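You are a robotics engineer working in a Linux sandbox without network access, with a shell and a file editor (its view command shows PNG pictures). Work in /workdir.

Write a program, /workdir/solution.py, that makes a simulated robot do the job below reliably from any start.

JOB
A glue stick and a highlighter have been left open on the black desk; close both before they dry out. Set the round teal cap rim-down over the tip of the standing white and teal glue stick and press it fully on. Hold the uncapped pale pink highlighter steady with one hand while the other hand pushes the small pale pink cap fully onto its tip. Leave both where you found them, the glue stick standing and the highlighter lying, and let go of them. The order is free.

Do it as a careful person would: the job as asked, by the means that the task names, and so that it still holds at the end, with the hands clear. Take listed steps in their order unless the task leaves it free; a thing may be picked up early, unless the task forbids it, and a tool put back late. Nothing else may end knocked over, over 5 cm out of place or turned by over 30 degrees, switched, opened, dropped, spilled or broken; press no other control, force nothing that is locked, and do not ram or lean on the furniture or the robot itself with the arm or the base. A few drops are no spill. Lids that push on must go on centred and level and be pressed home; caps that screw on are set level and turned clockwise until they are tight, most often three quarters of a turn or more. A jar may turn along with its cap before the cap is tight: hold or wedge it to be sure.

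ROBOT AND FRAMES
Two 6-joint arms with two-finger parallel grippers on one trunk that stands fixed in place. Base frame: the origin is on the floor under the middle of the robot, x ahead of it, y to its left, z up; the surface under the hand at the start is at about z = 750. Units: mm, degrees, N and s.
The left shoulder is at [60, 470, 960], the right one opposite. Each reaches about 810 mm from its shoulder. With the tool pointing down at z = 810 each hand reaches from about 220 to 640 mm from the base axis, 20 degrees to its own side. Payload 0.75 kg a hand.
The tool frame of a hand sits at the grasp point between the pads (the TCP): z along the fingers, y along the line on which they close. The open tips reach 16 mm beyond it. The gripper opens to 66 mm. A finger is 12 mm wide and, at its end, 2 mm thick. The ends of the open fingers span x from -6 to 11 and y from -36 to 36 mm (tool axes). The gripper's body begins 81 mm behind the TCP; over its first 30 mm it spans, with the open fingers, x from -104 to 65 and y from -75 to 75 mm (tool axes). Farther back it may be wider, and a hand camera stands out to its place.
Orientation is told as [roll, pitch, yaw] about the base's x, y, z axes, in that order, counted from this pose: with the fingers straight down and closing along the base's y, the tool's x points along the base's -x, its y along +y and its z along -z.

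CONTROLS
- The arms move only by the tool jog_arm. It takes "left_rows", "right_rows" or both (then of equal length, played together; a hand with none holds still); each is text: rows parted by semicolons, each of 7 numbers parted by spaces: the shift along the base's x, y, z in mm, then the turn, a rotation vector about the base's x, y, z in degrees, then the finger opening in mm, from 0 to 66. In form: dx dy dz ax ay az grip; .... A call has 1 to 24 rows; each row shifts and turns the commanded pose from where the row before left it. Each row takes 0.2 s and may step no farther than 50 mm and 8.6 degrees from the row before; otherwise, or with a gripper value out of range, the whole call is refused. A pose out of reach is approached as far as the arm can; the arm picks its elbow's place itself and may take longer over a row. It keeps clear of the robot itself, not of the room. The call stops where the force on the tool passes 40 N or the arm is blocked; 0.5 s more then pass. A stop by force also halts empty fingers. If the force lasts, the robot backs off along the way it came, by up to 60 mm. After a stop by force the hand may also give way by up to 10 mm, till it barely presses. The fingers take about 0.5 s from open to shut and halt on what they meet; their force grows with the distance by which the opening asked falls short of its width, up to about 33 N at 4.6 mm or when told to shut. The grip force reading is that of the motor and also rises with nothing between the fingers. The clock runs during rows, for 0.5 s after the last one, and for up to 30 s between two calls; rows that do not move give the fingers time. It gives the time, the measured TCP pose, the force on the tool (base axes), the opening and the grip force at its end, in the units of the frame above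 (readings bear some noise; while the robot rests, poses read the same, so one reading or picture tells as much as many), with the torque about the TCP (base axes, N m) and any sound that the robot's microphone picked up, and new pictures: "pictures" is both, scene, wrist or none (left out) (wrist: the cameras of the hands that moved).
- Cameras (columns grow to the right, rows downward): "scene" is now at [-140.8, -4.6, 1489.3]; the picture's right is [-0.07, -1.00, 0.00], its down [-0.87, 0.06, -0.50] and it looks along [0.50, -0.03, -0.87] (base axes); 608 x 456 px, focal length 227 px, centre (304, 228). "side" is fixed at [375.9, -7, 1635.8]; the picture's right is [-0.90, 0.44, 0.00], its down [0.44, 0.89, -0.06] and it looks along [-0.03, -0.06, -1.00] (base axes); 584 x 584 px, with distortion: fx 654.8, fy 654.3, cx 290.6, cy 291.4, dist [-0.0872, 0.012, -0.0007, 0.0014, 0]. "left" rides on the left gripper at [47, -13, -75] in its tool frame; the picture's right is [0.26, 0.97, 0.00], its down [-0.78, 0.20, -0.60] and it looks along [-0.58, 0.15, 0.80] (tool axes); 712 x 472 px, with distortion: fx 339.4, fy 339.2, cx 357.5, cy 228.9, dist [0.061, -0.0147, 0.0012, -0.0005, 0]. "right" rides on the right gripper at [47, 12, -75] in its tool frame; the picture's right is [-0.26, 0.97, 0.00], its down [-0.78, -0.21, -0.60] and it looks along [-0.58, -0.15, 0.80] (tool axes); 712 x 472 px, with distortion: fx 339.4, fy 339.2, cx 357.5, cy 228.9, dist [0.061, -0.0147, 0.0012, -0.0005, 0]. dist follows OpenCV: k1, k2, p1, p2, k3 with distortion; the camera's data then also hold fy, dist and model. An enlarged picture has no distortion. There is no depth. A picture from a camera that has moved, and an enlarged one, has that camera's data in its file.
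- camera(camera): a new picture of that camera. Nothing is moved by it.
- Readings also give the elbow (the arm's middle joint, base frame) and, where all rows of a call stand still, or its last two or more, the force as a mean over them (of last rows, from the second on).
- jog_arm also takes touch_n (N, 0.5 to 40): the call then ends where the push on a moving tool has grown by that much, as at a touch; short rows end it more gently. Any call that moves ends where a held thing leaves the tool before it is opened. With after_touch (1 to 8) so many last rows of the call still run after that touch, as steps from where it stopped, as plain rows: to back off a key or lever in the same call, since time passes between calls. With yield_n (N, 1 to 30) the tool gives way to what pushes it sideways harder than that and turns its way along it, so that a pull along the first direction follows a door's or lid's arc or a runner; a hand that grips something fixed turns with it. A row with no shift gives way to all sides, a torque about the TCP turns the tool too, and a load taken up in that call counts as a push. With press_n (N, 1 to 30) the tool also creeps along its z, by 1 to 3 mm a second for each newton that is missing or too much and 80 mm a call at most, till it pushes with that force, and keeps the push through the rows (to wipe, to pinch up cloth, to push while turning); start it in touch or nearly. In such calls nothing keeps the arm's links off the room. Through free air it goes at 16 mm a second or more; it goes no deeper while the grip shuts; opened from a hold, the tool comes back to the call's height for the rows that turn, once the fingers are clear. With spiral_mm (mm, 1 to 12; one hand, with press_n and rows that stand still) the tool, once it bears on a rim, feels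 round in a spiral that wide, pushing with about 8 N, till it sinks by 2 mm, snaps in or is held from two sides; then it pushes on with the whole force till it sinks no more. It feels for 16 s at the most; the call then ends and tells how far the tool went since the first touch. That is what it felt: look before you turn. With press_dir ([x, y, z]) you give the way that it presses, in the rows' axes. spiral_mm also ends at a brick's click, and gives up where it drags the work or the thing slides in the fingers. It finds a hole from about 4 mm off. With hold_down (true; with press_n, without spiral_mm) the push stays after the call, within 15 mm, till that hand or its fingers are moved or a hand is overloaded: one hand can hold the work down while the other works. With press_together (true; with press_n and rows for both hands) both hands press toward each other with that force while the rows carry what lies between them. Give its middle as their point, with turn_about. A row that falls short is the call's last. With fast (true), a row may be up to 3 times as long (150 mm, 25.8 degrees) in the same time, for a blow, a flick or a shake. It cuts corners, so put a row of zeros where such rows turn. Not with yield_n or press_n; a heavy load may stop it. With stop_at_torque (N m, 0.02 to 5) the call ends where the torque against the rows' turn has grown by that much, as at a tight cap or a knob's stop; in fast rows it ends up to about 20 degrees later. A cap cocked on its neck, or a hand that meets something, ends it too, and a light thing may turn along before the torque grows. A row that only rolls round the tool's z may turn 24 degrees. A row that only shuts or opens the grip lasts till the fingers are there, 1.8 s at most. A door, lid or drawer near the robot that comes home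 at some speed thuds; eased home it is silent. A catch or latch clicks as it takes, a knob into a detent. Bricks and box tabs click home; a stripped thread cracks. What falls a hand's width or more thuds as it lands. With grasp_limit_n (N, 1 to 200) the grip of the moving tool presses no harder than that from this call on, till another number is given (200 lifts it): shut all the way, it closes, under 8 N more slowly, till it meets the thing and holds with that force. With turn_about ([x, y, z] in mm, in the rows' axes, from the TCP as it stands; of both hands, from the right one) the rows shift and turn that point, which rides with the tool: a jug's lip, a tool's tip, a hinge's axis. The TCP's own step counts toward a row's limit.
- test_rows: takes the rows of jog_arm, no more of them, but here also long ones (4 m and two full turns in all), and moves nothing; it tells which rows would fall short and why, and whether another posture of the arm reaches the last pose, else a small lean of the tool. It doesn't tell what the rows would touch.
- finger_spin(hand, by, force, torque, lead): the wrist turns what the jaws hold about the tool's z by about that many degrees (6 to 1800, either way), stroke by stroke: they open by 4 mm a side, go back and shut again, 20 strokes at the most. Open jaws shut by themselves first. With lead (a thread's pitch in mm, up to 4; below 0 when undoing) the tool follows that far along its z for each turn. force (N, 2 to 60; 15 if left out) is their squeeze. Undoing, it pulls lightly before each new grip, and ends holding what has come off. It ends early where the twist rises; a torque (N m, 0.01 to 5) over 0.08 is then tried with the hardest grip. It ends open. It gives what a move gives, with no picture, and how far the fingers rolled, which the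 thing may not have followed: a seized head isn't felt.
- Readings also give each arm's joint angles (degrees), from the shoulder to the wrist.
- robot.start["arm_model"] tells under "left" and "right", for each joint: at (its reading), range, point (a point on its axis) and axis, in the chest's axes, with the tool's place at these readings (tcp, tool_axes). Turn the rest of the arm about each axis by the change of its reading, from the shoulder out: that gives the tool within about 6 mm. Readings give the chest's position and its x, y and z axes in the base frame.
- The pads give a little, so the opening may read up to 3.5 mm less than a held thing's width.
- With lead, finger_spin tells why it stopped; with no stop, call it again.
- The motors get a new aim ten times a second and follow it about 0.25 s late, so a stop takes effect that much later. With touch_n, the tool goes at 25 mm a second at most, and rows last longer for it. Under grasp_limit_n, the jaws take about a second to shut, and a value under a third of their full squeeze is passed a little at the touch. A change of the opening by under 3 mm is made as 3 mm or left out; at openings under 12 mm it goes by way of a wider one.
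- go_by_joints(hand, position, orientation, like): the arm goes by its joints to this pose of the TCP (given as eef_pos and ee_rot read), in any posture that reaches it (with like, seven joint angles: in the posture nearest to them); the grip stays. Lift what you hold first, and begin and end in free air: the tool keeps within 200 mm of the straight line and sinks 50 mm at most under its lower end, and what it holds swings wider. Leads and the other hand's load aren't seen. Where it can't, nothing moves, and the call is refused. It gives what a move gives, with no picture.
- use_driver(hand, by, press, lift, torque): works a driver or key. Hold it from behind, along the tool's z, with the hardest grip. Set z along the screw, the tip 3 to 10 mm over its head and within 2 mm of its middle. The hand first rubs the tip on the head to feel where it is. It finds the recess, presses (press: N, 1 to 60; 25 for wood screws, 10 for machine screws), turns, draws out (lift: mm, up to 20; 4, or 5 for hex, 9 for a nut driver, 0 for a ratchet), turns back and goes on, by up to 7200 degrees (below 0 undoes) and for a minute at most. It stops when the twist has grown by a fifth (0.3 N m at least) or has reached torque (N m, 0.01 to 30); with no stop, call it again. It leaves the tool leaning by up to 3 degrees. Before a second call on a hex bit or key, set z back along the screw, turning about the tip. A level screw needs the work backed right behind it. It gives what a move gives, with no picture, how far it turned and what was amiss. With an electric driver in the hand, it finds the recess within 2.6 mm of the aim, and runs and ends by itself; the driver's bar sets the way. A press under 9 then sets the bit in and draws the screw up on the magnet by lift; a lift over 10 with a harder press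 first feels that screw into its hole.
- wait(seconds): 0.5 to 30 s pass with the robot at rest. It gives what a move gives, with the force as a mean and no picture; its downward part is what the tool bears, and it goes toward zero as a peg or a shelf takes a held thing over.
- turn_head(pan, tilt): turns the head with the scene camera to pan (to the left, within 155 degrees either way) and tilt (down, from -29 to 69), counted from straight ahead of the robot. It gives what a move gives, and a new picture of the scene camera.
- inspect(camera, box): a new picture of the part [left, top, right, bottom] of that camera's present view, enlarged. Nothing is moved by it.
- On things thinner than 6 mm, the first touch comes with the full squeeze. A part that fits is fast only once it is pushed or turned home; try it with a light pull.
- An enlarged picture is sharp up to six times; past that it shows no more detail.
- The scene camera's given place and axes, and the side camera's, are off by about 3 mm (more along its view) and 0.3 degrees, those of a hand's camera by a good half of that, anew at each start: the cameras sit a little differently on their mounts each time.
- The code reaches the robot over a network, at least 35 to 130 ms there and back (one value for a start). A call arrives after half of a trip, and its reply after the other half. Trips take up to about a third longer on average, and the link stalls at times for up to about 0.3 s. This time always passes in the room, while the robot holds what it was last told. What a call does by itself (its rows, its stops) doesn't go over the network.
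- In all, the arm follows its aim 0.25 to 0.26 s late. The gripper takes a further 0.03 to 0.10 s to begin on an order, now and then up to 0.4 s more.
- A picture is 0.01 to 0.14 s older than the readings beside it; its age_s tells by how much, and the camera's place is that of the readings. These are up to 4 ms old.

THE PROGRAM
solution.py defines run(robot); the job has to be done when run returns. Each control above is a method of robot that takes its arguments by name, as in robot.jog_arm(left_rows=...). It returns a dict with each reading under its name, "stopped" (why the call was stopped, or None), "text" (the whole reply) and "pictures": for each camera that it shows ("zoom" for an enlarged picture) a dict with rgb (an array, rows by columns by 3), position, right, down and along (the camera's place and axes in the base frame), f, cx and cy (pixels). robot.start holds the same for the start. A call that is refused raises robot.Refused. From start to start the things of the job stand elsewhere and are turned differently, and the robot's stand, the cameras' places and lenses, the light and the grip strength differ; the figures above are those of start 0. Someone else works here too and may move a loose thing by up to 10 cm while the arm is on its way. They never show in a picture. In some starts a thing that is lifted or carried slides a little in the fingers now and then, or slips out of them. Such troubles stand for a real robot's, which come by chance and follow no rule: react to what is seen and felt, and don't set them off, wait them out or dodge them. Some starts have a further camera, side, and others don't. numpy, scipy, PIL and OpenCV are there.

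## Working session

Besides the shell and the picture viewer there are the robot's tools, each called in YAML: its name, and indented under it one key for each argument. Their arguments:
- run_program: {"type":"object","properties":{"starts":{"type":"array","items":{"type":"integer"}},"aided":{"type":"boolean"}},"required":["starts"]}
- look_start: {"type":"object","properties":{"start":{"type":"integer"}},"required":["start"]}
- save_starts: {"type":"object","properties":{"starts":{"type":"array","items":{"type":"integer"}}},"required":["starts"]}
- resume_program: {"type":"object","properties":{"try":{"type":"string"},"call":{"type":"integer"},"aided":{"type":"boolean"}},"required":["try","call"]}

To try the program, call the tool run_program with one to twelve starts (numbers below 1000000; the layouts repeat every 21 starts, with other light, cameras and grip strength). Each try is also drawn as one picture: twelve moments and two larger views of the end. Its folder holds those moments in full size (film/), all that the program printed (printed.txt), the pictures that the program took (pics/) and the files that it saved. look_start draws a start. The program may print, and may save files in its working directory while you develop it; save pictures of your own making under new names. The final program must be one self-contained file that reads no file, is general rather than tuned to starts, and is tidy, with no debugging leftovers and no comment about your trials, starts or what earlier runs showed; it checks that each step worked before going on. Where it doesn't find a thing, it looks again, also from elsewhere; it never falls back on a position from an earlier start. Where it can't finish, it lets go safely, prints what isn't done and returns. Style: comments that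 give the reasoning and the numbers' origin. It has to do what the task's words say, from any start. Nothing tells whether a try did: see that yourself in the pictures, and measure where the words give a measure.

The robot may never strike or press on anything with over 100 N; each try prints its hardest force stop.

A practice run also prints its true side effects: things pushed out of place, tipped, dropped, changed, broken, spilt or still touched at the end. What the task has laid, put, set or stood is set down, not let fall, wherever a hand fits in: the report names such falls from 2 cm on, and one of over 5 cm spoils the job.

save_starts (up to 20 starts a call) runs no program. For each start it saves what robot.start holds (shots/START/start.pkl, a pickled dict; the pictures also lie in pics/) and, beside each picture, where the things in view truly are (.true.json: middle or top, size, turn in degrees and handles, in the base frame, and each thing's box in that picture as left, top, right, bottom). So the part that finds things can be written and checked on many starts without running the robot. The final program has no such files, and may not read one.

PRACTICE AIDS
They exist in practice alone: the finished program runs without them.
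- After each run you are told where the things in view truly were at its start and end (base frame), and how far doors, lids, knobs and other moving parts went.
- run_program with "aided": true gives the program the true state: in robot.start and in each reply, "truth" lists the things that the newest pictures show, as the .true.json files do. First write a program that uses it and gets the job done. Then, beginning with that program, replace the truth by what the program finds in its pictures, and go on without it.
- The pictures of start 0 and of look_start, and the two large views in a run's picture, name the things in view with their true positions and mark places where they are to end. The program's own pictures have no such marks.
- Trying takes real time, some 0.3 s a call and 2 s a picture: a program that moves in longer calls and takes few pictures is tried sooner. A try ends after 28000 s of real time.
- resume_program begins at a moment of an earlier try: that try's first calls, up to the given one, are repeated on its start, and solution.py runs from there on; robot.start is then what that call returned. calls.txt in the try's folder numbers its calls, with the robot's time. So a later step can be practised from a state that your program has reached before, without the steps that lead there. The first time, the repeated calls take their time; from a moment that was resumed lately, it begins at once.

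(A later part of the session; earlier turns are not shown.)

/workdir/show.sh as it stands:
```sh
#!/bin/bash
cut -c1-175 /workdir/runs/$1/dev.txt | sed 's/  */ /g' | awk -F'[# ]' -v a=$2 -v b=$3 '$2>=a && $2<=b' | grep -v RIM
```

```bash
cd /workdir && cat src/20_vision.py; grep -n "view\.T\|\.T)" src/*.py
```

```text
# ---------------------------------------------------------------- the shapes of the four things

def rod(width, z0, z1, bevel0=0.0, bevel1=0.0):
    """Corners of a bevelled cylinder along z."""
    a = np.linspace(0, 2 * np.pi, 72, endpoint=False)
    r = width / 2
    rings = [(r - bevel0, z0), (r, z0 + bevel0), (r, z1 - bevel1), (r - bevel1, z1)]
    return np.vstack([np.c_[k * np.cos(a), k * np.sin(a), np.full(len(a), z)] for k, z in rings])


def bar(wx, wy, z0, z1, radius):
    """Corners of a box along z with rounded edges."""
    ball = np.array([unit(v) for v in itertools.product(range(4), repeat=3) if max(v) == 3])
    corner = ball * radius + np.array([wx, wy, z1 - z0]) / 2 - radius
    return np.vstack([corner * s for s in itertools.product((-1, 1), repeat=3)]) + [0, 0, (z0 + z1) / 2]


def box(xs, ys, zs):
    return np.array(list(itertools.product(xs, ys, zs)), float)


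class Shape:
    """Convex, coloured parts stacked along z."""

    def __init__(self, parts, is_round):
        self.parts, self.is_round = parts, is_round
        corners = np.vstack([v for _, v in parts])
        self.z0, self.z1 = corners[:, 2].min(), corners[:, 2].max()
        self.radius = corners[:, 1].max()
        self.middle = np.array([0, 0, (self.z0 + self.z1) / 2])
        self.bounds = box((-self.radius, self.radius), (-self.radius, self.radius), (self.z0, self.z1))


# Sizes in mm, measured on the parts. Each has z toward its closed end or tip. The origin is a
# cap's rim, the glue stick's foot, and the highlighter's shoulder, where its cap comes to sit.
STICK_SHOULDER = 61.8
STICK_BODY = [("white", rod(25.15, 0, 15.8, 0.3, 0.3)), ("teal", rod(23.9, 15.8, 19.8)),
              ("white", rod(24.65, 19.8, 59.8)), ("teal", rod(24.3, 59.8, STICK_SHOULDER, 0, 0.6))]
STICK = Shape(STICK_BODY + [("teal", rod(19.0, STICK_SHOULDER, 76.4, 0, 0.6)),
                            ("white", rod(16.1, 76.4, 82.0, 0, 0.35))], True)
TEAL_CAP = Shape([("teal", rod(25.27, 0, 35, 0.1, 1.1))], True)
PEN_BODY = [("pink", bar(12, 12, -129, 0, 1.3))]
PEN = Shape(PEN_BODY + [("pink", rod(7.0, 0, 13.9, 0, 0.4)), ("pink", bar(2, 4, 13.9, 22, 0.3))], False)
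PINK_CAP = Shape([("pink", bar(12, 12, 0, 35.7, 1.3))], False)
CLOSED_STICK = Shape(STICK_BODY + [("teal", TEAL_CAP.parts[0][1] + STICK_SHOULDER * UP)], True)
CLOSED_PEN = Shape([("pink", bar(12, 12, -129, 35.7, 1.3))], False)


# ---------------------------------------------------------------- fitting a shape to a picture

def ramp(x, low, high):
    return np.clip((x - low) / (high - low), 0, 1)


def sample(image, at):
    return map_coordinates(image, at.T[::-1], order=0).T


class View:
    """An enlarged picture (these have no distortion) and how teal, pink or white each pixel is."""

    def __init__(self, picture):
        self.rgb = picture["rgb"].astype(np.float32)
        self.size = np.array(self.rgb.shape[1::-1])
        self.f = picture["f"]
        self.centre = np.array([picture["cx"], picture["cy"]]) - 0.5
        self.T = camera_pose(picture)
        smooth = cv2.GaussianBlur(self.rgb, (0, 0), 0.8)
        self.light, peak = smooth.min(2), smooth.max(2)
        self.dark = max(10.0, min(80.0, np.percentile(self.light, 30)))      # the desk's level
        # The black desk and hands take a tint from the light, the camera and what lies near them.
        # It is taken out of the dark pixels only: the bright pink is too pale to bear that.
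        tint = np.median(smooth[peak <= np.percentile(peak, 25)], 0) + 3
        tint = np.clip(tint / tint.mean() - 1, -0.12, 0.12)
        shade = 1 - ramp(peak, 1.3 * self.dark + 5, 2 * self.dark + 15)
        r, g, b = (smooth / (1 + tint * shade[..., None])).transpose(2, 0, 1)
        teal = ramp((np.minimum(g, b) - r) / (np.maximum(g, b) + 15), 0.08, 0.2)
        # Beige has red over green too, but also green over blue; lit pink may burn out to white.
        pink = np.maximum(ramp(r - g - 0.6 * np.maximum(g - b, 0), 4 + 0.015 * r, 10 + 0.035 * r), ramp(r, 240, 250))
        white = ramp(self.light, 1.2 * self.dark + 8, 1.7 * self.dark + 20) * (1 - teal)
        self.colour = {"teal": teal, "pink": pink, "white": white}

    def pixels(self, points):
        return points[..., :2] / points[..., 2:] * self.f + self.centre

    def ray(self, pixel):
        return unit(np.r_[(pixel - self.centre) / self.f, 1])


def camera_pose(picture):
    axes = np.array([picture["right"], picture["down"], picture["along"]]).T
    return pose(picture["position"], Rotation.from_matrix(axes).as_matrix())


def hidden(points, solids):
    """Which points (camera frame) lie in or behind one of these convex solids (lists of planes)."""
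    out = np.zeros(len(points), bool)
    for planes in solids:
        rate = points @ planes[:, :3].T
        t = -planes[:, 3] / np.where(abs(rate) < 1e-9, 1e-9, rate)
        enter = np.where(rate < 0, t, 0).max(1)
        leave = np.where(rate >= 0, t, 1).min(1)
        out |= np.maximum(enter, 0) < np.minimum(leave, 1)
    return out


class Outline:
    """Points, `step` pixels apart, where a shape at pose C (camera frame) shows an edge."""

    def __init__(self, view, shape, C, solids, step):
        hulls = []
        for _, corners in shape.parts:
            # A long part may pass beside the lens: cut it off 20 mm in front of it.
            corners = corners.copy()
            short = np.clip(20 - apply(C, corners)[:, 2], 0, None)
            corners[:, 2] += short / (C[2, 2] if abs(C[2, 2]) > 0.05 else 1)
            u = view.pixels(apply(C, corners))
            ring = cv2.convexHull(u.astype(np.float32), returnPoints=False)[:, 0]
            ring = np.r_[ring, ring[0]]
            edge = np.diff(u[ring], axis=0)
            length = np.linalg.norm(edge, axis=1) + 1e-9
            hulls.append((corners[ring], u[ring], np.c_[edge[:, 1], -edge[:, 0]] / length[:, None], length))

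        def depth(k, at):
            _, u, normal, length = hulls[k]
            return ((u[:-1] * normal).sum(1) - at @ normal.T)[:, length > 1e-3].min(1)

        # Of stacked parts, the one nearer to the lens along the axis hides the other.
        eye = inv(C)[2, 3]
        away = [max(v[:, 2].min() - eye, eye - v[:, 2].max(), 0) for _, v in shape.parts]
        found = []
        for k, (colour, _) in enumerate(shape.parts):
            corners, _, normal, length = hulls[k]
            run = np.r_[0, np.cumsum(length)]
            t = np.arange(step / 2, min(run[-1], 20000), step)
            i = np.searchsorted(run, t) - 1
            z = apply(C, corners)[:, 2]
            w = (t - run[i]) / length[i]
            w = (w * z[i] / (w * z[i] + (1 - w) * z[i + 1]))[:, None]
            X, n = corners[i] * (1 - w) + corners[i + 1] * w, normal[i]
            if shape.is_round and len(hulls) == 1 and 0 < unit(inv(C)[:3, 3] - [0, 0, shape.z1])[2] < 0.42:
                # Gloss pales an end face seen at under 25 degrees: use its near edge, not its far one.
                X[X[:, 2] > shape.z1 - 0.01, :2] *= -1
            at = view.pixels(apply(C, X))
            keep = ((at > -view.size / 3) & (at < view.size * 4 / 3)).all(1) & ~hidden(apply(C, X), solids)
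            beyond = np.full(len(at), "", "U5")
            for j in sorted(set(range(len(hulls))) - {k}, key=lambda j: -away[j]):
                if away[j] < away[k]:
                    keep &= (depth(j, at) < -1.5) & (depth(j, at + 3 * n) < 0)
                else:
                    beyond[depth(j, at + 2 * n) > 0] = shape.parts[j][0]
            keep &= beyond != colour
            # Teal is the surest colour, so an edge between white and teal counts as the teal's.
            flip = beyond == "teal"
            found.append((X[keep], np.where(flip[:, None], -n, n)[keep], np.where(flip, "teal", colour)[keep]))
        self.points, self.normals, self.colours = (np.concatenate(v) for v in zip(*found))


def find_edges(view, line, C, reach):
    """For each outline point the nearest good edge along its normal: pixel, in view, found."""
    n, rows = line.normals, np.arange(len(line.points))
    at = view.pixels(apply(C, line.points))
    s = np.arange(-reach - 7, reach + 8.0)
    across = np.c_[-n[:, 1], n[:, 0]][:, None, None] * np.array([-1.5, 0, 1.5])[:, None]
    grid = (at[:, None] + s[:, None] * n[:, None])[:, :, None] + across
    in_view = ((grid >= 0) & (grid <= view.size - 1)).all((1, 2, 3))

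    def profile(image):
        return map_coordinates(image, [grid[..., 1], grid[..., 0]], order=1).mean(2)

    own = np.zeros(grid.shape[:2])
    for colour in set(line.colours):
        own += profile(view.colour[colour]) * (line.colours == colour)[:, None]
    # Gloss greys a part's very edge, so its colour only vouches for an edge; the slope places it.
    inner = np.max([np.roll(own, k, 1) for k in range(2, 7)], 0)
    outer = np.mean([np.roll(own, -k, 1) for k in range(2, 5)], 0)
    rgb = np.stack([profile(view.rgb[..., c]) for c in range(3)], -1)
    step = np.roll(rgb, 1, 1) - np.roll(rgb, -1, 1)
    slope = np.linalg.norm(step, axis=2)
    peak = (slope >= np.roll(slope, 1, 1)) & (slope >= np.roll(slope, -1, 1)) & (abs(s) <= reach)
    score = peak * slope / (slope + 25) * inner * (1 - 0.75 * outer)
    best = np.maximum(np.argmax(score * np.exp(-0.5 * (s / (1.2 * reach)) ** 2), 1), 2)
    near = best[:, None] + np.arange(-2, 3)
    weight = (step[rows[:, None], near] * step[rows, best][:, None]).sum(-1)
    weight = np.clip(weight - 0.4 * weight[:, 2:3], 0, None)
    offset = (weight * s[near]).sum(1) / (weight.sum(1) + 1e-9)
    return at + offset[:, None] * n, in_view, in_view & (score[rows, best] > 0.1)


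class Fit:
    """A shape's pose C in the camera frame, and the share of its outline that was found.

    `cov` is what the picture alone leaves open, and `rest` the step by which it would go on.
    """

    def __init__(self, C, share=0.0, cov=None, rest=None):
        self.C, self.share, self.cov, self.rest = C, share, cov, rest


def refine(view, shape, C, solids, guess, trust, reaches):
    """Robust least squares on the edges within these reaches (mm), held to a guess by `trust`."""
    for mm in reaches:
        distance = apply(C, shape.middle)[2]
        if distance < 25:
            return Fit(C)
        reach = int(np.clip(mm * view.f / distance, 3, 60))
        line = Outline(view, shape, C, solids, np.clip(view.f / distance * 0.6, 2, 5))
        if len(line.points) < 12:
            return Fit(C)
        at, in_view, found = find_edges(view, line, C, reach)
        if found.sum() < 12:
            return Fit(C)
        X, n, at = line.points[found], line.normals[found], at[found]
        scale = max(0.7, reach / 3)
        for _ in range(5):
            P = apply(C, X)
            miss = ((view.pixels(P) - at) * n).sum(1)
            pull = np.c_[n, -(n * P[:, :2]).sum(1) / P[:, 2]] * view.f / P[:, 2:]
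            J = np.c_[pull, np.radians(np.cross(P - C[:3, 3], pull))]
            # Neighbouring points share their errors, so each counts as twice the scale off.
            w = 1 / (1 + (miss / scale) ** 2) ** 2 / (2 * scale) ** 2
            known = J.T @ (J * w[:, None])
            d = -np.linalg.solve(known + trust, J.T @ (w * miss) + trust @ np.r_[between(guess, C)])
            C = nudge(C, d[:3], d[3:])
    if in_view.sum() < 25:      # too little of it is in view to vouch for it
        return Fit(C)
    cov = np.linalg.inv(known + 1e-4 * np.eye(6))
    rest = -cov @ J.T @ (w * miss) - d
    if shape.is_round:
        cov[3:, 3:] += 1e4 * np.outer(C[:3, 2], C[:3, 2])
    return Fit(C, (1 / (1 + (miss / 1.3) ** 2)).sum() / in_view.sum(), cov, rest)


def slide(view, shape, C, solids, reach, spins):
    """The pose, shifted by up to `reach` pixels and spun in the picture, whose outline fits best."""
    middle = apply(C, shape.middle)
    gap = max(1.5, 1.5 * view.f / max(middle[2], 50))
    steps = np.arange(-reach, reach + 1, max(1, gap / 1.2, reach / 40))
    shifts = np.stack(np.meshgrid(steps, steps), -1).reshape(-1, 2)
    soft = {c: cv2.GaussianBlur(view.colour[c], (0, 0), gap / 1.5) for c, _ in shape.parts}
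    best, best_pose = 0, C
    for spin in spins:
        B = nudge(C, turn=unit(middle) * spin, about=middle)
        line = Outline(view, shape, B, solids, max(3, 1.5 * gap))
        if not len(line.points):
            continue
        at = view.pixels(apply(B, line.points))
        total = np.zeros(len(shifts))
        for colour in set(line.colours):
            mine = line.colours == colour
            inner, outer = (map_coordinates(soft[colour], (at[mine] + k * gap * line.normals[mine]
                                                           + shifts[:, None]).T[::-1], order=0, cval=np.nan)
                            for k in (-1, 1))
            # A point without an edge costs, or a bar would slide along to bring more of it in view.
            total += np.nansum(inner - outer - 0.3, 0)
        if total.max() > best:
            anchor = np.clip(at, 0, view.size).mean(0)
            turn = swing(view.ray(anchor), view.ray(anchor + shifts[np.argmax(total)]))
            best, best_pose = total.max(), pose(axes=rot(turn)) @ B
    return best_pose


def locate(view, shape, guess, spread, solids):
    """Fits a shape to a picture, from a guess at its pose whose covariance is `spread`."""
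    trust = np.linalg.inv(4 * spread + np.eye(6))
    mm, degrees = (np.sqrt(np.linalg.eigvalsh(M)[-1]) for M in (spread[:3, :3], spread[3:5, 3:5]))
    fine = (1.5, 1, 0.6, 0.4, 0.4)
    fits = [refine(view, shape, guess, solids, guess, trust, fine)]
    if fits[0].share < 0.9:
        reach = min((3 * mm + 2) / max(apply(guess, shape.middle)[2], 50), 0.35) * view.f
        C = slide(view, shape, guess, solids, reach, min(degrees + 2, 6) * np.array([0, -1, 1, -2, 2]))
        fits.append(refine(view, shape, C, solids, guess, trust, (4, 4, 2.5) * int(mm > 2) + fine))
    best = max(fits, key=lambda fit: fit.share)
    if not shape.is_round and 0.3 < best.share < 0.95:
        # A square bar has nearly the same outline when rolled a little, or when shifted till the
        # near edge of its end face passes for the far one: try both, either way.
        for change in (-10 * best.C[:3, 2], 10 * best.C[:3, 2]):
            fits.append(refine(view, shape, nudge(best.C, turn=change), solids, guess, trust, fine))
            if mm > 5:
                fits.append(refine(view, shape, nudge(best.C, change), solids, guess, trust, (4, 4, 2.5) + fine))
    return max(fits, key=lambda fit: fit.share)


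def search(view, shape, poses, spots, solids):
    """The likeliest of these poses, moved to any of these spots: those with the shape's colours
    inside their outline and not outside it, where the dark desk should be."""
    to_camera = inv(view.T)
    dark = 1 - ramp(view.rgb.max(2), 1.5 * view.dark + 15, 2.2 * view.dark + 30)
    likely = np.max([view.colour[colour] for colour, _ in shape.parts], 0) > 0.4
    if not shape.is_round:      # there is much pink paper about, but not with the desk close by
        likely &= cv2.blur(dark, (41, 41)) > 0.15
    middles = apply(to_camera, spots + apply(poses[0], shape.middle))
    spots = spots[sample(likely, view.pixels(middles)) & (middles[:, 2] > 50) & ~hidden(middles, solids)]
    scores = np.zeros((len(poses), len(spots)))
    tiles = spots // 150      # within such a tile a thing is seen from much the same side
    for tile in np.unique(tiles, axis=0):
        here = (tiles == tile).all(1)
        for score, T in zip(scores, poses):
            C = to_camera @ nudge(T, spots[here].mean(0))
            gap = 3 * view.f / apply(C, shape.middle)[2]      # 3 mm, in pixels
            edge = Outline(view, shape, C, [], 2 * gap)
            at = view.pixels(apply(to_camera, spots[here, None] + apply(T, edge.points)))
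            for colour in set(edge.colours):
                mine, image = edge.colours == colour, view.colour[colour]
                inner, outer = (at[:, mine] + k * gap * edge.normals[mine] for k in (-1, 1))
                fit = sample(image, inner) * (1 - sample(image, outer)) * (0.25 + 0.75 * sample(dark, outer))
                score[here] += fit.sum(1) / len(mine)
    best = []
    while len(best) < 3 and scores.max(initial=0) > 0.3:
        k, spot = np.unravel_index(scores.argmax(), scores.shape)
        best.append(nudge(poses[k], spots[spot]))
        scores[:, np.linalg.norm(spots - spots[spot], axis=1) < 20] = 0
    return best


def shows_hole(view, shape, C, z):
    """Whether a round cap's end at z is open: part of a bore is under half as bright as its rim."""
    ring, light = rod(2 * shape.radius, z, z), view.rgb.sum(2)
    *disc, rim = (sample(light, view.pixels(apply(C, ring * [k, k, 1]))) for k in (0.15, 0.3, 0.45, 0.6, 0.86))
    return np.percentile(disc, 10) < 0.55 * np.median(rim)
src/10_geom.py:44:    return pose(-T[:3, :3].T @ T[:3, 3], T[:3, :3].T)
src/10_geom.py:60:    return B[:3, 3] - A[:3, 3], rotvec(B[:3, :3] @ A[:3, :3].T)
src/20_vision.py:128:            return ((u[:-1] * normal).sum(1) - at @ normal.T)[:, length > 1e-3].min(1)
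src/20_vision.py:289:    to_camera = inv(view.T)
src/40_world.py:82:            F[thing.slot] = both(arm.T[:3, :3].T) @ (F[thing.slot] - self.camera_rows(arm.hand, T[:3, 3]))
src/40_world.py:84:        thing.place, thing.holder = inv(arm.T) @ T if holder else T, holder
src/40_world.py:123:        self.P = (self.P + self.P.T) / 2
src/40_world.py:157:            arm.q = arm.solve(view.T @ inv(arm.mount), arm.q)[0]
src/40_world.py:173:        H = both(camera[:3, :3].T) @ (self.thing_rows(thing) - self.camera_rows(name, thing.T[:3, 3]))
src/55_desk.py:24:                x, y, z = apply(inv(other.T) @ thing.T, thing.shape.middle)
src/55_desk.py:112:        to_camera = inv(view.T)
src/60_moves.py:15:        points = [skin(thing.shape, thing.T) for thing in self.things
src/60_moves.py:17:        points += [Bulk(other.gap).skin(other.T) for other in self.arms.values() if arm not in (None, other)]
src/65_mate.py:14:        return apply(inv(self.base.T), self.cap.T[:3, 3]) - self.seat[:3, 3]
```

```bash
cd /workdir && ./show.sh 034_start61 195 262 | cut -c1-170; grep RIM runs/034_start61/dev.txt | awk -F'[# ]' '$2>=195 && $2<=240'
```

```text
#195 l teal cap ok 0.76 n100 [-0. 0.3 -0.2] [ 1.3 -2.9 0.1] doubt [0.1 0.1] err [-1. -2.7 -1.3] tilt 2
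#195 l glue stick ok 0.83 n100 [ 0.3 -0.2 0.1] [-0.2 3. 0. ] doubt [0.8 0.4] err [-1.8 -3.5 -0. ] tilt 1
#196 l go [445.1 50.4 862.5] err [-1.7 -0. 0.2 0.2 0.2 -0.2] F [-3.8 2.5 -5.9] gap 23.6 rim [-0. -1.8 24.7] 
#197 l go [445.2 51.6 859.2] err [ 0.3 -0. -2. 0.1 0. 0.1] F [ 18.8 -11.8 -7.5] gap 23.6 rim [ 0.1 -0.4 21.4] 
#198 l go [444.4 52.2 860. ] err [-0.4 0.6 -1.2 0.3 0.2 0.2] F [13.9 -8.2 -8.3] gap 23.6 rim [-0.7 0.4 22.2] 
#199 l teal cap ok 0.68 n100 [-0. 0.3 -0.3] [ 0.9 -1.2 0.1] doubt [0.1 0.1] err [-1.5 -2.8 -0.4] tilt 2
#199 l glue stick ok 0.82 n100 [-0.2 -0.6 -0.2] [-0.2 -1.4 -0.4] doubt [1.6 0.4] err [-1.6 -4.5 -0.1] tilt 0
#200 l go [442.8 53.4 861.6] err [-2.3 1.6 0.3 0.2 0.5 -0.3] F [-3.3 0.5 -6.2] gap 23.6 rim [-2.6 1.6 23.8] 
#201 l go [444.7 52.1 863. ] err [-0.5 0.3 1.8 -0.3 -0.3 -0.3] F [-10.1 7.1 0.1] gap 23.6 rim [-0.6 -0.2 25.3] 
#202 l teal cap ok 0.75 n100 [-0.1 0.2 -0.2] [ 1.6 -4.8 0.3] doubt [0.1 0.1] err [-0.8 -3.3 0.3] tilt 2
#202 l glue stick ok 0.77 n100 [ 0.1 0.4 -0.2] [-0.6 1.2 -0.3] doubt [1.1 0.4] err [-1.6 -4.4 -0. ] tilt 0
#203 l go [445.3 51.3 864. ] err [ 0. -0.7 2.7 -0.2 -0.2 0.2] F [-1.3 2.5 -6. ] gap 23.6 rim [-0.2 -1.2 26.2] 
#204 l go [446.2 52. 863.8] err [ 0.9 0. 2.5 -0.3 -0.2 0.1] F [-17. 8.8 2.6] gap 23.6 rim [ 0.7 -0.6 26. ] 
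#205 l teal cap ok 0.77 n100 [-0. 0.2 -0.2] [ 1.5 -3.8 0.2] doubt [0.1 0.1] err [-1.7 -3.8 -0.4] tilt 2
#205 l glue stick ok 0.78 n100 [-0.4 -0.5 -0.2] [-0.4 0.8 -0.3] doubt [0.9 0.4] err [-1.6 -4.3 -0.1] tilt 0
#206 l go [446.9 52. 863.5] err [ 1.5 -0.1 2.2 -0.2 -0.2 0.2] F [-4. 3.3 -4.4] gap 23.6 rim [ 1.3 -0.8 25.7] 
#207 l go [445.9 51.2 863.4] err [ 0.6 -0.9 2.1 -0.3 -0.4 -0. ] F [10.9 -5.7 -1.9] gap 23.6 rim [ 0.4 -1.6 25.6] 
#208 l teal cap ok 0.74 n100 [-0. 0.2 -0.2] [ 1.3 -3.5 0.2] doubt [0.1 0.1] err [-0.9 -3.8 -0.1] tilt 2
#208 l glue stick ok 0.82 n100 [-0.1 0.5 0.1] [ 0.3 -1.8 -0.1] doubt [0.8 0.4] err [-1.5 -4.3 -0. ] tilt 0
#209 l go [445.9 51.3 862.8] err [ 0.5 -0.9 4.6 -0.2 -0.5 -0. ] F [ 8.1 -3.1 -1.1] gap 23.6 rim [ 0.3 -1.4 25. ] 
#210 l teal cap ok 0.76 n100 [ 0. 0.2 -0.2] [-0.8 9.1 -0.5] doubt [0.1 0.1] err [-0.8 -3.7 0.4] tilt 2
#210 l glue stick ok 0.80 n100 [-0. 0.3 0.3] [-0.5 1.4 -0.2] doubt [0.6 0.4] err [-1.5 -4.3 -0. ] tilt 0
#211 l go [445.3 51.1 862. ] err [-0.2 -1.1 4.1 -0.3 -0.4 0.2] F [ 5.9 -4.6 3.3] gap 23.6 rim [-0.4 -1.7 24.2] 
#212 l teal cap ok 0.74 n100 [ 0. 0.2 -0.3] [ 1.3 -3.2 0.2] doubt [0.1 0.1] err [-1.6 -2.9 -0.5] tilt 1
#212 l glue stick ok 0.82 n100 [-0.2 -0.4 0. ] [-0.3 1.5 -0.1] doubt [1. 0.4] err [-1.5 -4.3 -0. ] tilt 0
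#213 l go [443.3 53. 858.6] err [-2.2 0.7 1.3 -0. -0. 0.2] F [ 3.3 -1.5 3.9] gap 23.6 rim [-2.4 0.5 20.8] 
#214 l teal cap ok 0.77 n100 [-0.1 0.2 -0.3] [ 1.4 -4.9 0.2] doubt [0.1 0.1] err [-1.7 -3.9 0.1] tilt 2
#214 l glue stick ok 0.85 n100 [0.2 0. 0.3] [-0. -0.6 0. ] doubt [1. 0.4] err [-1.5 -4.3 -0. ] tilt 0
#215 l go [445.3 52.3 856.9] err [-0.2 -0.1 3.4 -0.2 -0.1 0.3] F [-15.7 9.2 8.7] gap 23.6 rim [-0.4 -0.6 19.1] 
#216 l teal cap NO 0.70 n100 [-0. 0.8 0.9] [ 1.4 -3.4 1.4] doubt [0.1 0.1] err [-1.4 -3.1 -0.7] tilt 7
#216 l glue stick ok 0.90 n100 [0.1 0.1 0.3] [-0. -2.6 -1.8] doubt [1.4 0.4] err [-3. -4.4 -0.1] tilt 2
#217 l go [445.9 51.5 852.7] err [-0.4 -0.8 0.9 -0.2 -0. -0. ] F [-16.6 9. 8.1] gap 23.6 rim [-0.8 -1.3 15. ] 
#218 l teal cap ok 0.80 n101 [ 0.2 2.5 -4. ] [14.8 7.6 3.4] doubt [0.1 0.1] err [-1.5 -3.2 -0.5] tilt 18
#218 l glue stick ok 0.90 n100 [ 0. 0.1 -0.3] [-1.2 -0.7 -1.7] doubt [1.6 0.4] err [-2.5 -4.3 -1.1] tilt 3
#219 l go [449.4 54.1 850.9] err [ 1.3 -0.6 2.6 -0.4 -0.1 -0.1] F [-15.4 7.2 11.6] gap 23.6 rim [ 1. -1.3 15.6] 
#220 l teal cap ok 0.73 n101 [ 0.3 2.6 -3.9] [14.1 0.8 3.3] doubt [0.6 1.2] err [-2.3 -3.5 -1.1] tilt 17
#220 l glue stick ok 0.88 n100 [-0.5 0.7 -0.7] [-2.7 5.1 -2.6] doubt [3.9 0.8] err [-4.4 -5.2 -1.1] tilt 6
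#221 l go [452.7 55.5 849.5] err [ 3.8 0.5 3.8 -0.6 -0.3 0. ] F [ 5.1 -2.1 9.2] gap 23.6 rim [ 3.6 -0.4 15.7] 
#222 l teal cap ok 0.65 n100 [ 0.3 1.4 -0.8] [ 4.9 -1. 1.8] doubt [0.7 1.9] err [-6.5 -5. -1.8] tilt 14
#222 l glue stick ok 0.72 n100 [-0.4 0.8 -1.2] [-2.3 3.7 -3.7] doubt [3.4 0.8] err [-8.3 -6.2 -2. ] tilt 10
#223 l go [451.3 55.4 849.7] err [ 2.2 0.3 5.2 -1. 0. 0.3] F [11.3 -3.1 9.3] gap 23.6 rim [ 1.8 -0.6 16.6] 
#224 l teal cap ok 0.75 n100 [ 0.5 1. -0.1] [ 3. -0.5 1.7] doubt [0.6 1.6] err [-13. -8.4 -1.2] tilt 14
#224 l glue stick ok 0.62 n100 [-0.6 0.5 -0.5] [-1.7 2.1 -2.9] doubt [2.2 0.7] err [-9.1 -7.1 -2. ] tilt 13
#225 l go [445.6 54.2 850.3] err [-4.8 0.8 -3.1 0.2 0.3 -0.2] F [ 16.3 -7.2 -11.6] gap 23.6 rim [-3.5 -1.5 17.4] 
#226 l go [446.4 55.7 850.6] err [-4.1 -0.8 -1.8 0.1 0.1 -0.2] F [ 17.2 -7.8 -11.1] gap 23.6 rim [-3.6 -0.3 17.8] 
#227 l go [448.4 57.2 850.7] err [-2.1 0.8 -1.6 0.1 0.3 0.3] F [-5.9 2. 0.9] gap 23.6 rim [-1.5 1.1 18. ] 
#228 l teal cap ok 0.70 n100 [ 0.3 0.7 -0.2] [2.3 0.3 1.1] doubt [0.5 1.4] err [-17. -9.5 0.4] tilt 15
#228 l glue stick ok 0.69 n100 [-3.2 -0.4 0.8] [-0.4 -4.1 -4.9] doubt [1.8 0.6] err [-8.9 -9. -2. ] tilt 14
#229 l go [453.1 58. 852.8] err [ 2.4 1.1 7.7 -0.8 -0.5 0.2] F [-16.1 6.1 10.8] gap 23.6 rim [ 3. 0.8 20.4] 
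#230 l teal cap ok 0.71 n100 [ 0.1 0.6 -0.2] [2.1 0.6 0.7] doubt [0.4 1.4] err [-16.1 -10. -1. ] tilt 14
#230 l glue stick ok 0.64 n100 [-0.2 0.2 -1.6] [-1.2 2.8 -2.4] doubt [1.6 0.6] err [-10.7 -10. -2. ] tilt 16
#231 l go [454. 56.2 850.4] err [ 2.7 -0.9 2.5 -0.4 -0.1 0. ] F [16. -5.8 -7. ] gap 23.6 rim [ 3.2 -1.1 18.2] 
#232 l teal cap ok 0.76 n100 [ 0.1 0.4 -0.2] [1.6 0.4 0.5] doubt [0.4 1.3] err [-19.5 -12.9 1.1] tilt 16
#232 l glue stick ok 0.53 n100 [ 1. 1.5 -0.5] [-0.5 -0.6 -3.1] doubt [1.4 0.6] err [-12.5 -8.8 -2. ] tilt 18
#233 l go [452.1 57.9 849.3] err [ 0.5 0.5 4.7 -0.7 -0.1 0.3] F [ 4.3 -2. 8. ] gap 23.6 rim [ 0.9 0.3 17.2] 
#234 l teal cap ok 0.74 n100 [ 0.1 0.4 -0.3] [1.7 0.4 0.3] doubt [0.3 1.1] err [-23.3 -14.3 0. ] tilt 16
#234 l glue stick ok 0.48 n100 [-0.2 0.4 -2.1] [-1. 1.2 -1.4] doubt [1.5 0.5] err [-13.3 -10.6 -2. ] tilt 20
#235 l go [452.5 56.2 852.5] err [-0.2 0.6 -1.4 0. 0.3 0.1] F [-4.2 0.1 -6.7] gap 23.6 rim [ 1.1 -1.6 20.4] 
#236 l go [453.8 58. 853.2] err [ 2.8 0. 0.3 0. -0.3 0.2] F [ 9.9 -5.3 -10.3] gap 23.6 rim [ 2.3 0.2 21.2] 
#237 l go [451.8 57.9 854.7] err [ 0.8 -0.1 1.8 -0.3 0. -0.3] F [ 16.4 -6.4 -11.5] gap 23.6 rim [ 0.1 0.1 22.6] 
#238 l teal cap ok 0.75 n100 [ 0. 0.4 -0.3] [1.6 0.5 0.3] doubt [0.3 1.1] err [-24.8 -15.7 1.3] tilt 17
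#238 l glue stick NO 0.07 n100 [ 0.1 -1.6 -1.1] [0.2 0.2 0. ] doubt [1.4 0.5] err [-35.3 -27.6 29. ] tilt 90
#239 l teal cap ok 0.74 n100 [ 0. 0.4 -0.1] [1.5 0.5 0.2] doubt [0.3 1. ] err [-24.9 -15.7 1.4] tilt 17
#239 l glue stick NO 0.11 n100 [-0. -1.8 -1. ] [ 0.2 0.1 -0.2] doubt [1.5 0.5] err [-35.3 -27.6 29. ] tilt 90
#240 l teal cap ok 0.76 n100 [-0. 0.4 -0.1] [1.3 0.7 0.3] doubt [0.3 0.9] err [-25. -15.9 1.6] tilt 17
#240 l glue stick NO 0.12 n100 [ 0.3 -1.7 -0.8] [ 0.1 0.8 -0.2] doubt [1.5 0.5] err [-35.3 -27.6 29. ] tilt 90
#240 PRINT Beginning anew: the glue stick is not where it was.
#240 > recover
#240 > survey
#242 > put_back left
#242 > bring left
#242 > travel left
#243 l go [454.4 56.6 933.2] err [ 0.8 -0.1 -0.2 0.1 0.4 0.1] F [13.6 -5.8 -8.9] gap 23.6 
#244 l swung [519.4 41.8 883.4] q [ 27.9 45.9 69. 63.8 50.3 -80.7] off [ 3. 0.4 -3.5 -8.4 2.7 -6.8] t 197.6
#244 > watch
#245 s glue stick NO 0.12 n100 [-1.8 1.4 -0.4] [ 0.6 0.6 -0.5] doubt [2.3 0.8] err [-35.3 -27.6 29. ] tilt 90
#247 s highlighter ok 0.96 n100 [-0.3 -0. -2.5] [-0.7 -0.1 0.3] doubt [1.8 0.3] err [-1.4 -5.1 0.1] tilt 90
#248 s pink cap ok 0.90 n100 [-0.2 0.1 -1. ] [-0.4 -0.3 -0.6] doubt [1.8 2.7] err [-1.7 -4.9 -0.1] tilt 0
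#249 l teal cap ok 0.86 n102 [-0.8 1.8 -2.2] [7.7 5.5 0.8] doubt [0.8 1.1] err [-12.9 -14.9 4.2] tilt 42
#249 > travel left
#250 l swung [526.2 37.6 872.3] q [ 28. 47.4 69.2 66.7 47.4 -85.5] off [ 3. 0.4 -3.5 -8.4 2.7 -6.8] t 200.8
#250 > watch
#251 s glue stick NO 0.11 n100 [-2. 1.5 -0.5] [ 0.5 0.3 -0.2] doubt [2.2 0.8] err [-35.3 -27.6 29. ] tilt 90
#253 s highlighter ok 0.96 n100 [-0.2 -0. -2. ] [-0.7 -0.1 0.3] doubt [1.7 0.2] err [-1.4 -4.9 0.1] tilt 90
#254 s pink cap ok 0.90 n100 [-0.2 0.1 -0.9] [-0.4 -0.2 -0.4] doubt [1.7 2.3] err [-1.7 -4.8 -0.1] tilt 0
#255 l teal cap ok 0.89 n100 [-0.2 0. -0.1] [-0.2 1.7 0.8] doubt [1. 1.1] err [-13.7 -16.9 5.1] tilt 40
#255 > lower left
#256 l go [519.9 41.2 793.2] err [-2.7 2.9 -1.9 0.1 0.4 0.2] F [-16. 11.3 6.8] gap 23.6 
#257 l go [522.3 38.1 793.9] err [-0.3 -0.3 -1.2 0.2 -0.4 -0.2] F [-18.7 11.1 5.9] gap 23.6 
#258 l go [521.8 37.8 789.9] err [-0.8 -0.6 -0.2 0.1 0. -0.2] F [-16.9 8.4 6.8] gap 23.6 
#259 l go [523.8 38. 784.5] err [ 1.1 -0.3 -0.6 -0.2 -0.2 -0.1] F [-7. 3.4 5.3] gap 23.6 
#260 l go [523.3 36.8 781.4] err [ 0.7 -1.5 1.3 -0.5 -0.5 0. ] F [ 3.4 -1.2 4.8] gap 23.6 
#261 l go [522. 37.6 775.9] err [-0.6 -0.7 0.8 -0.2 -0.1 0.1] F [-17.9 9.6 8.4] gap 23.6 
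#262 l go [523.2 37. 775.7] err [ 0.6 -1.4 5.6 -0.6 -0. 0.1] F [-20.1 10.4 11.7] gap 23.6 
#195      l RIM [ 1.7 -2.  19.5] tilt [-0.3  0.5]
#199      l RIM [ 1.  -1.2 22. ] tilt [ 0.  -0.4]
#202      l RIM [ 1.5 -1.9 24.8] tilt [-0.4  0.2]
#205      l RIM [ 2.8 -1.8 24.8] tilt [-0.2  0.2]
#208      l RIM [ 2.3 -2.5 24.4] tilt [-0.4  0.2]
#210      l RIM [ 2.4 -2.5 24. ] tilt [-0.5  0.1]
#212      l RIM [ 1.7 -2.8 23.5] tilt [-0.3  0.3]
#214      l RIM [-0.6 -0.3 19.7] tilt [-0.  -0.1]
#216      l RIM [ 0.7 -1.8 18. ] tilt [-0.6  0.2]
#218      l RIM [ 1.3  0.2 17. ] tilt [ -6.4 -12.5]
#220      l RIM [ 2.1 -0.5 15.8] tilt [-8.3 -8.5]
#222      l RIM [ 1.6 -2.7 15.3] tilt [-5.2 -0.6]
#224      l RIM [ 1.3 -2.6 15.6] tilt [-3.1 -0.4]
#228      l RIM [ 1.5 -0.2 16.6] tilt [-1.8 -1.1]
#230      l RIM [ 2.6 -1.3 19.6] tilt [-2.3  0.6]
#232      l RIM [ 2.  -2.4 16.4] tilt [-1.2 -0.5]
#234      l RIM [ 1.3 -2.2 16.7] tilt [-1.1  0.2]
#238      l RIM [ 2.  -0.9 21.1] tilt [-0.1 -0.3]
```

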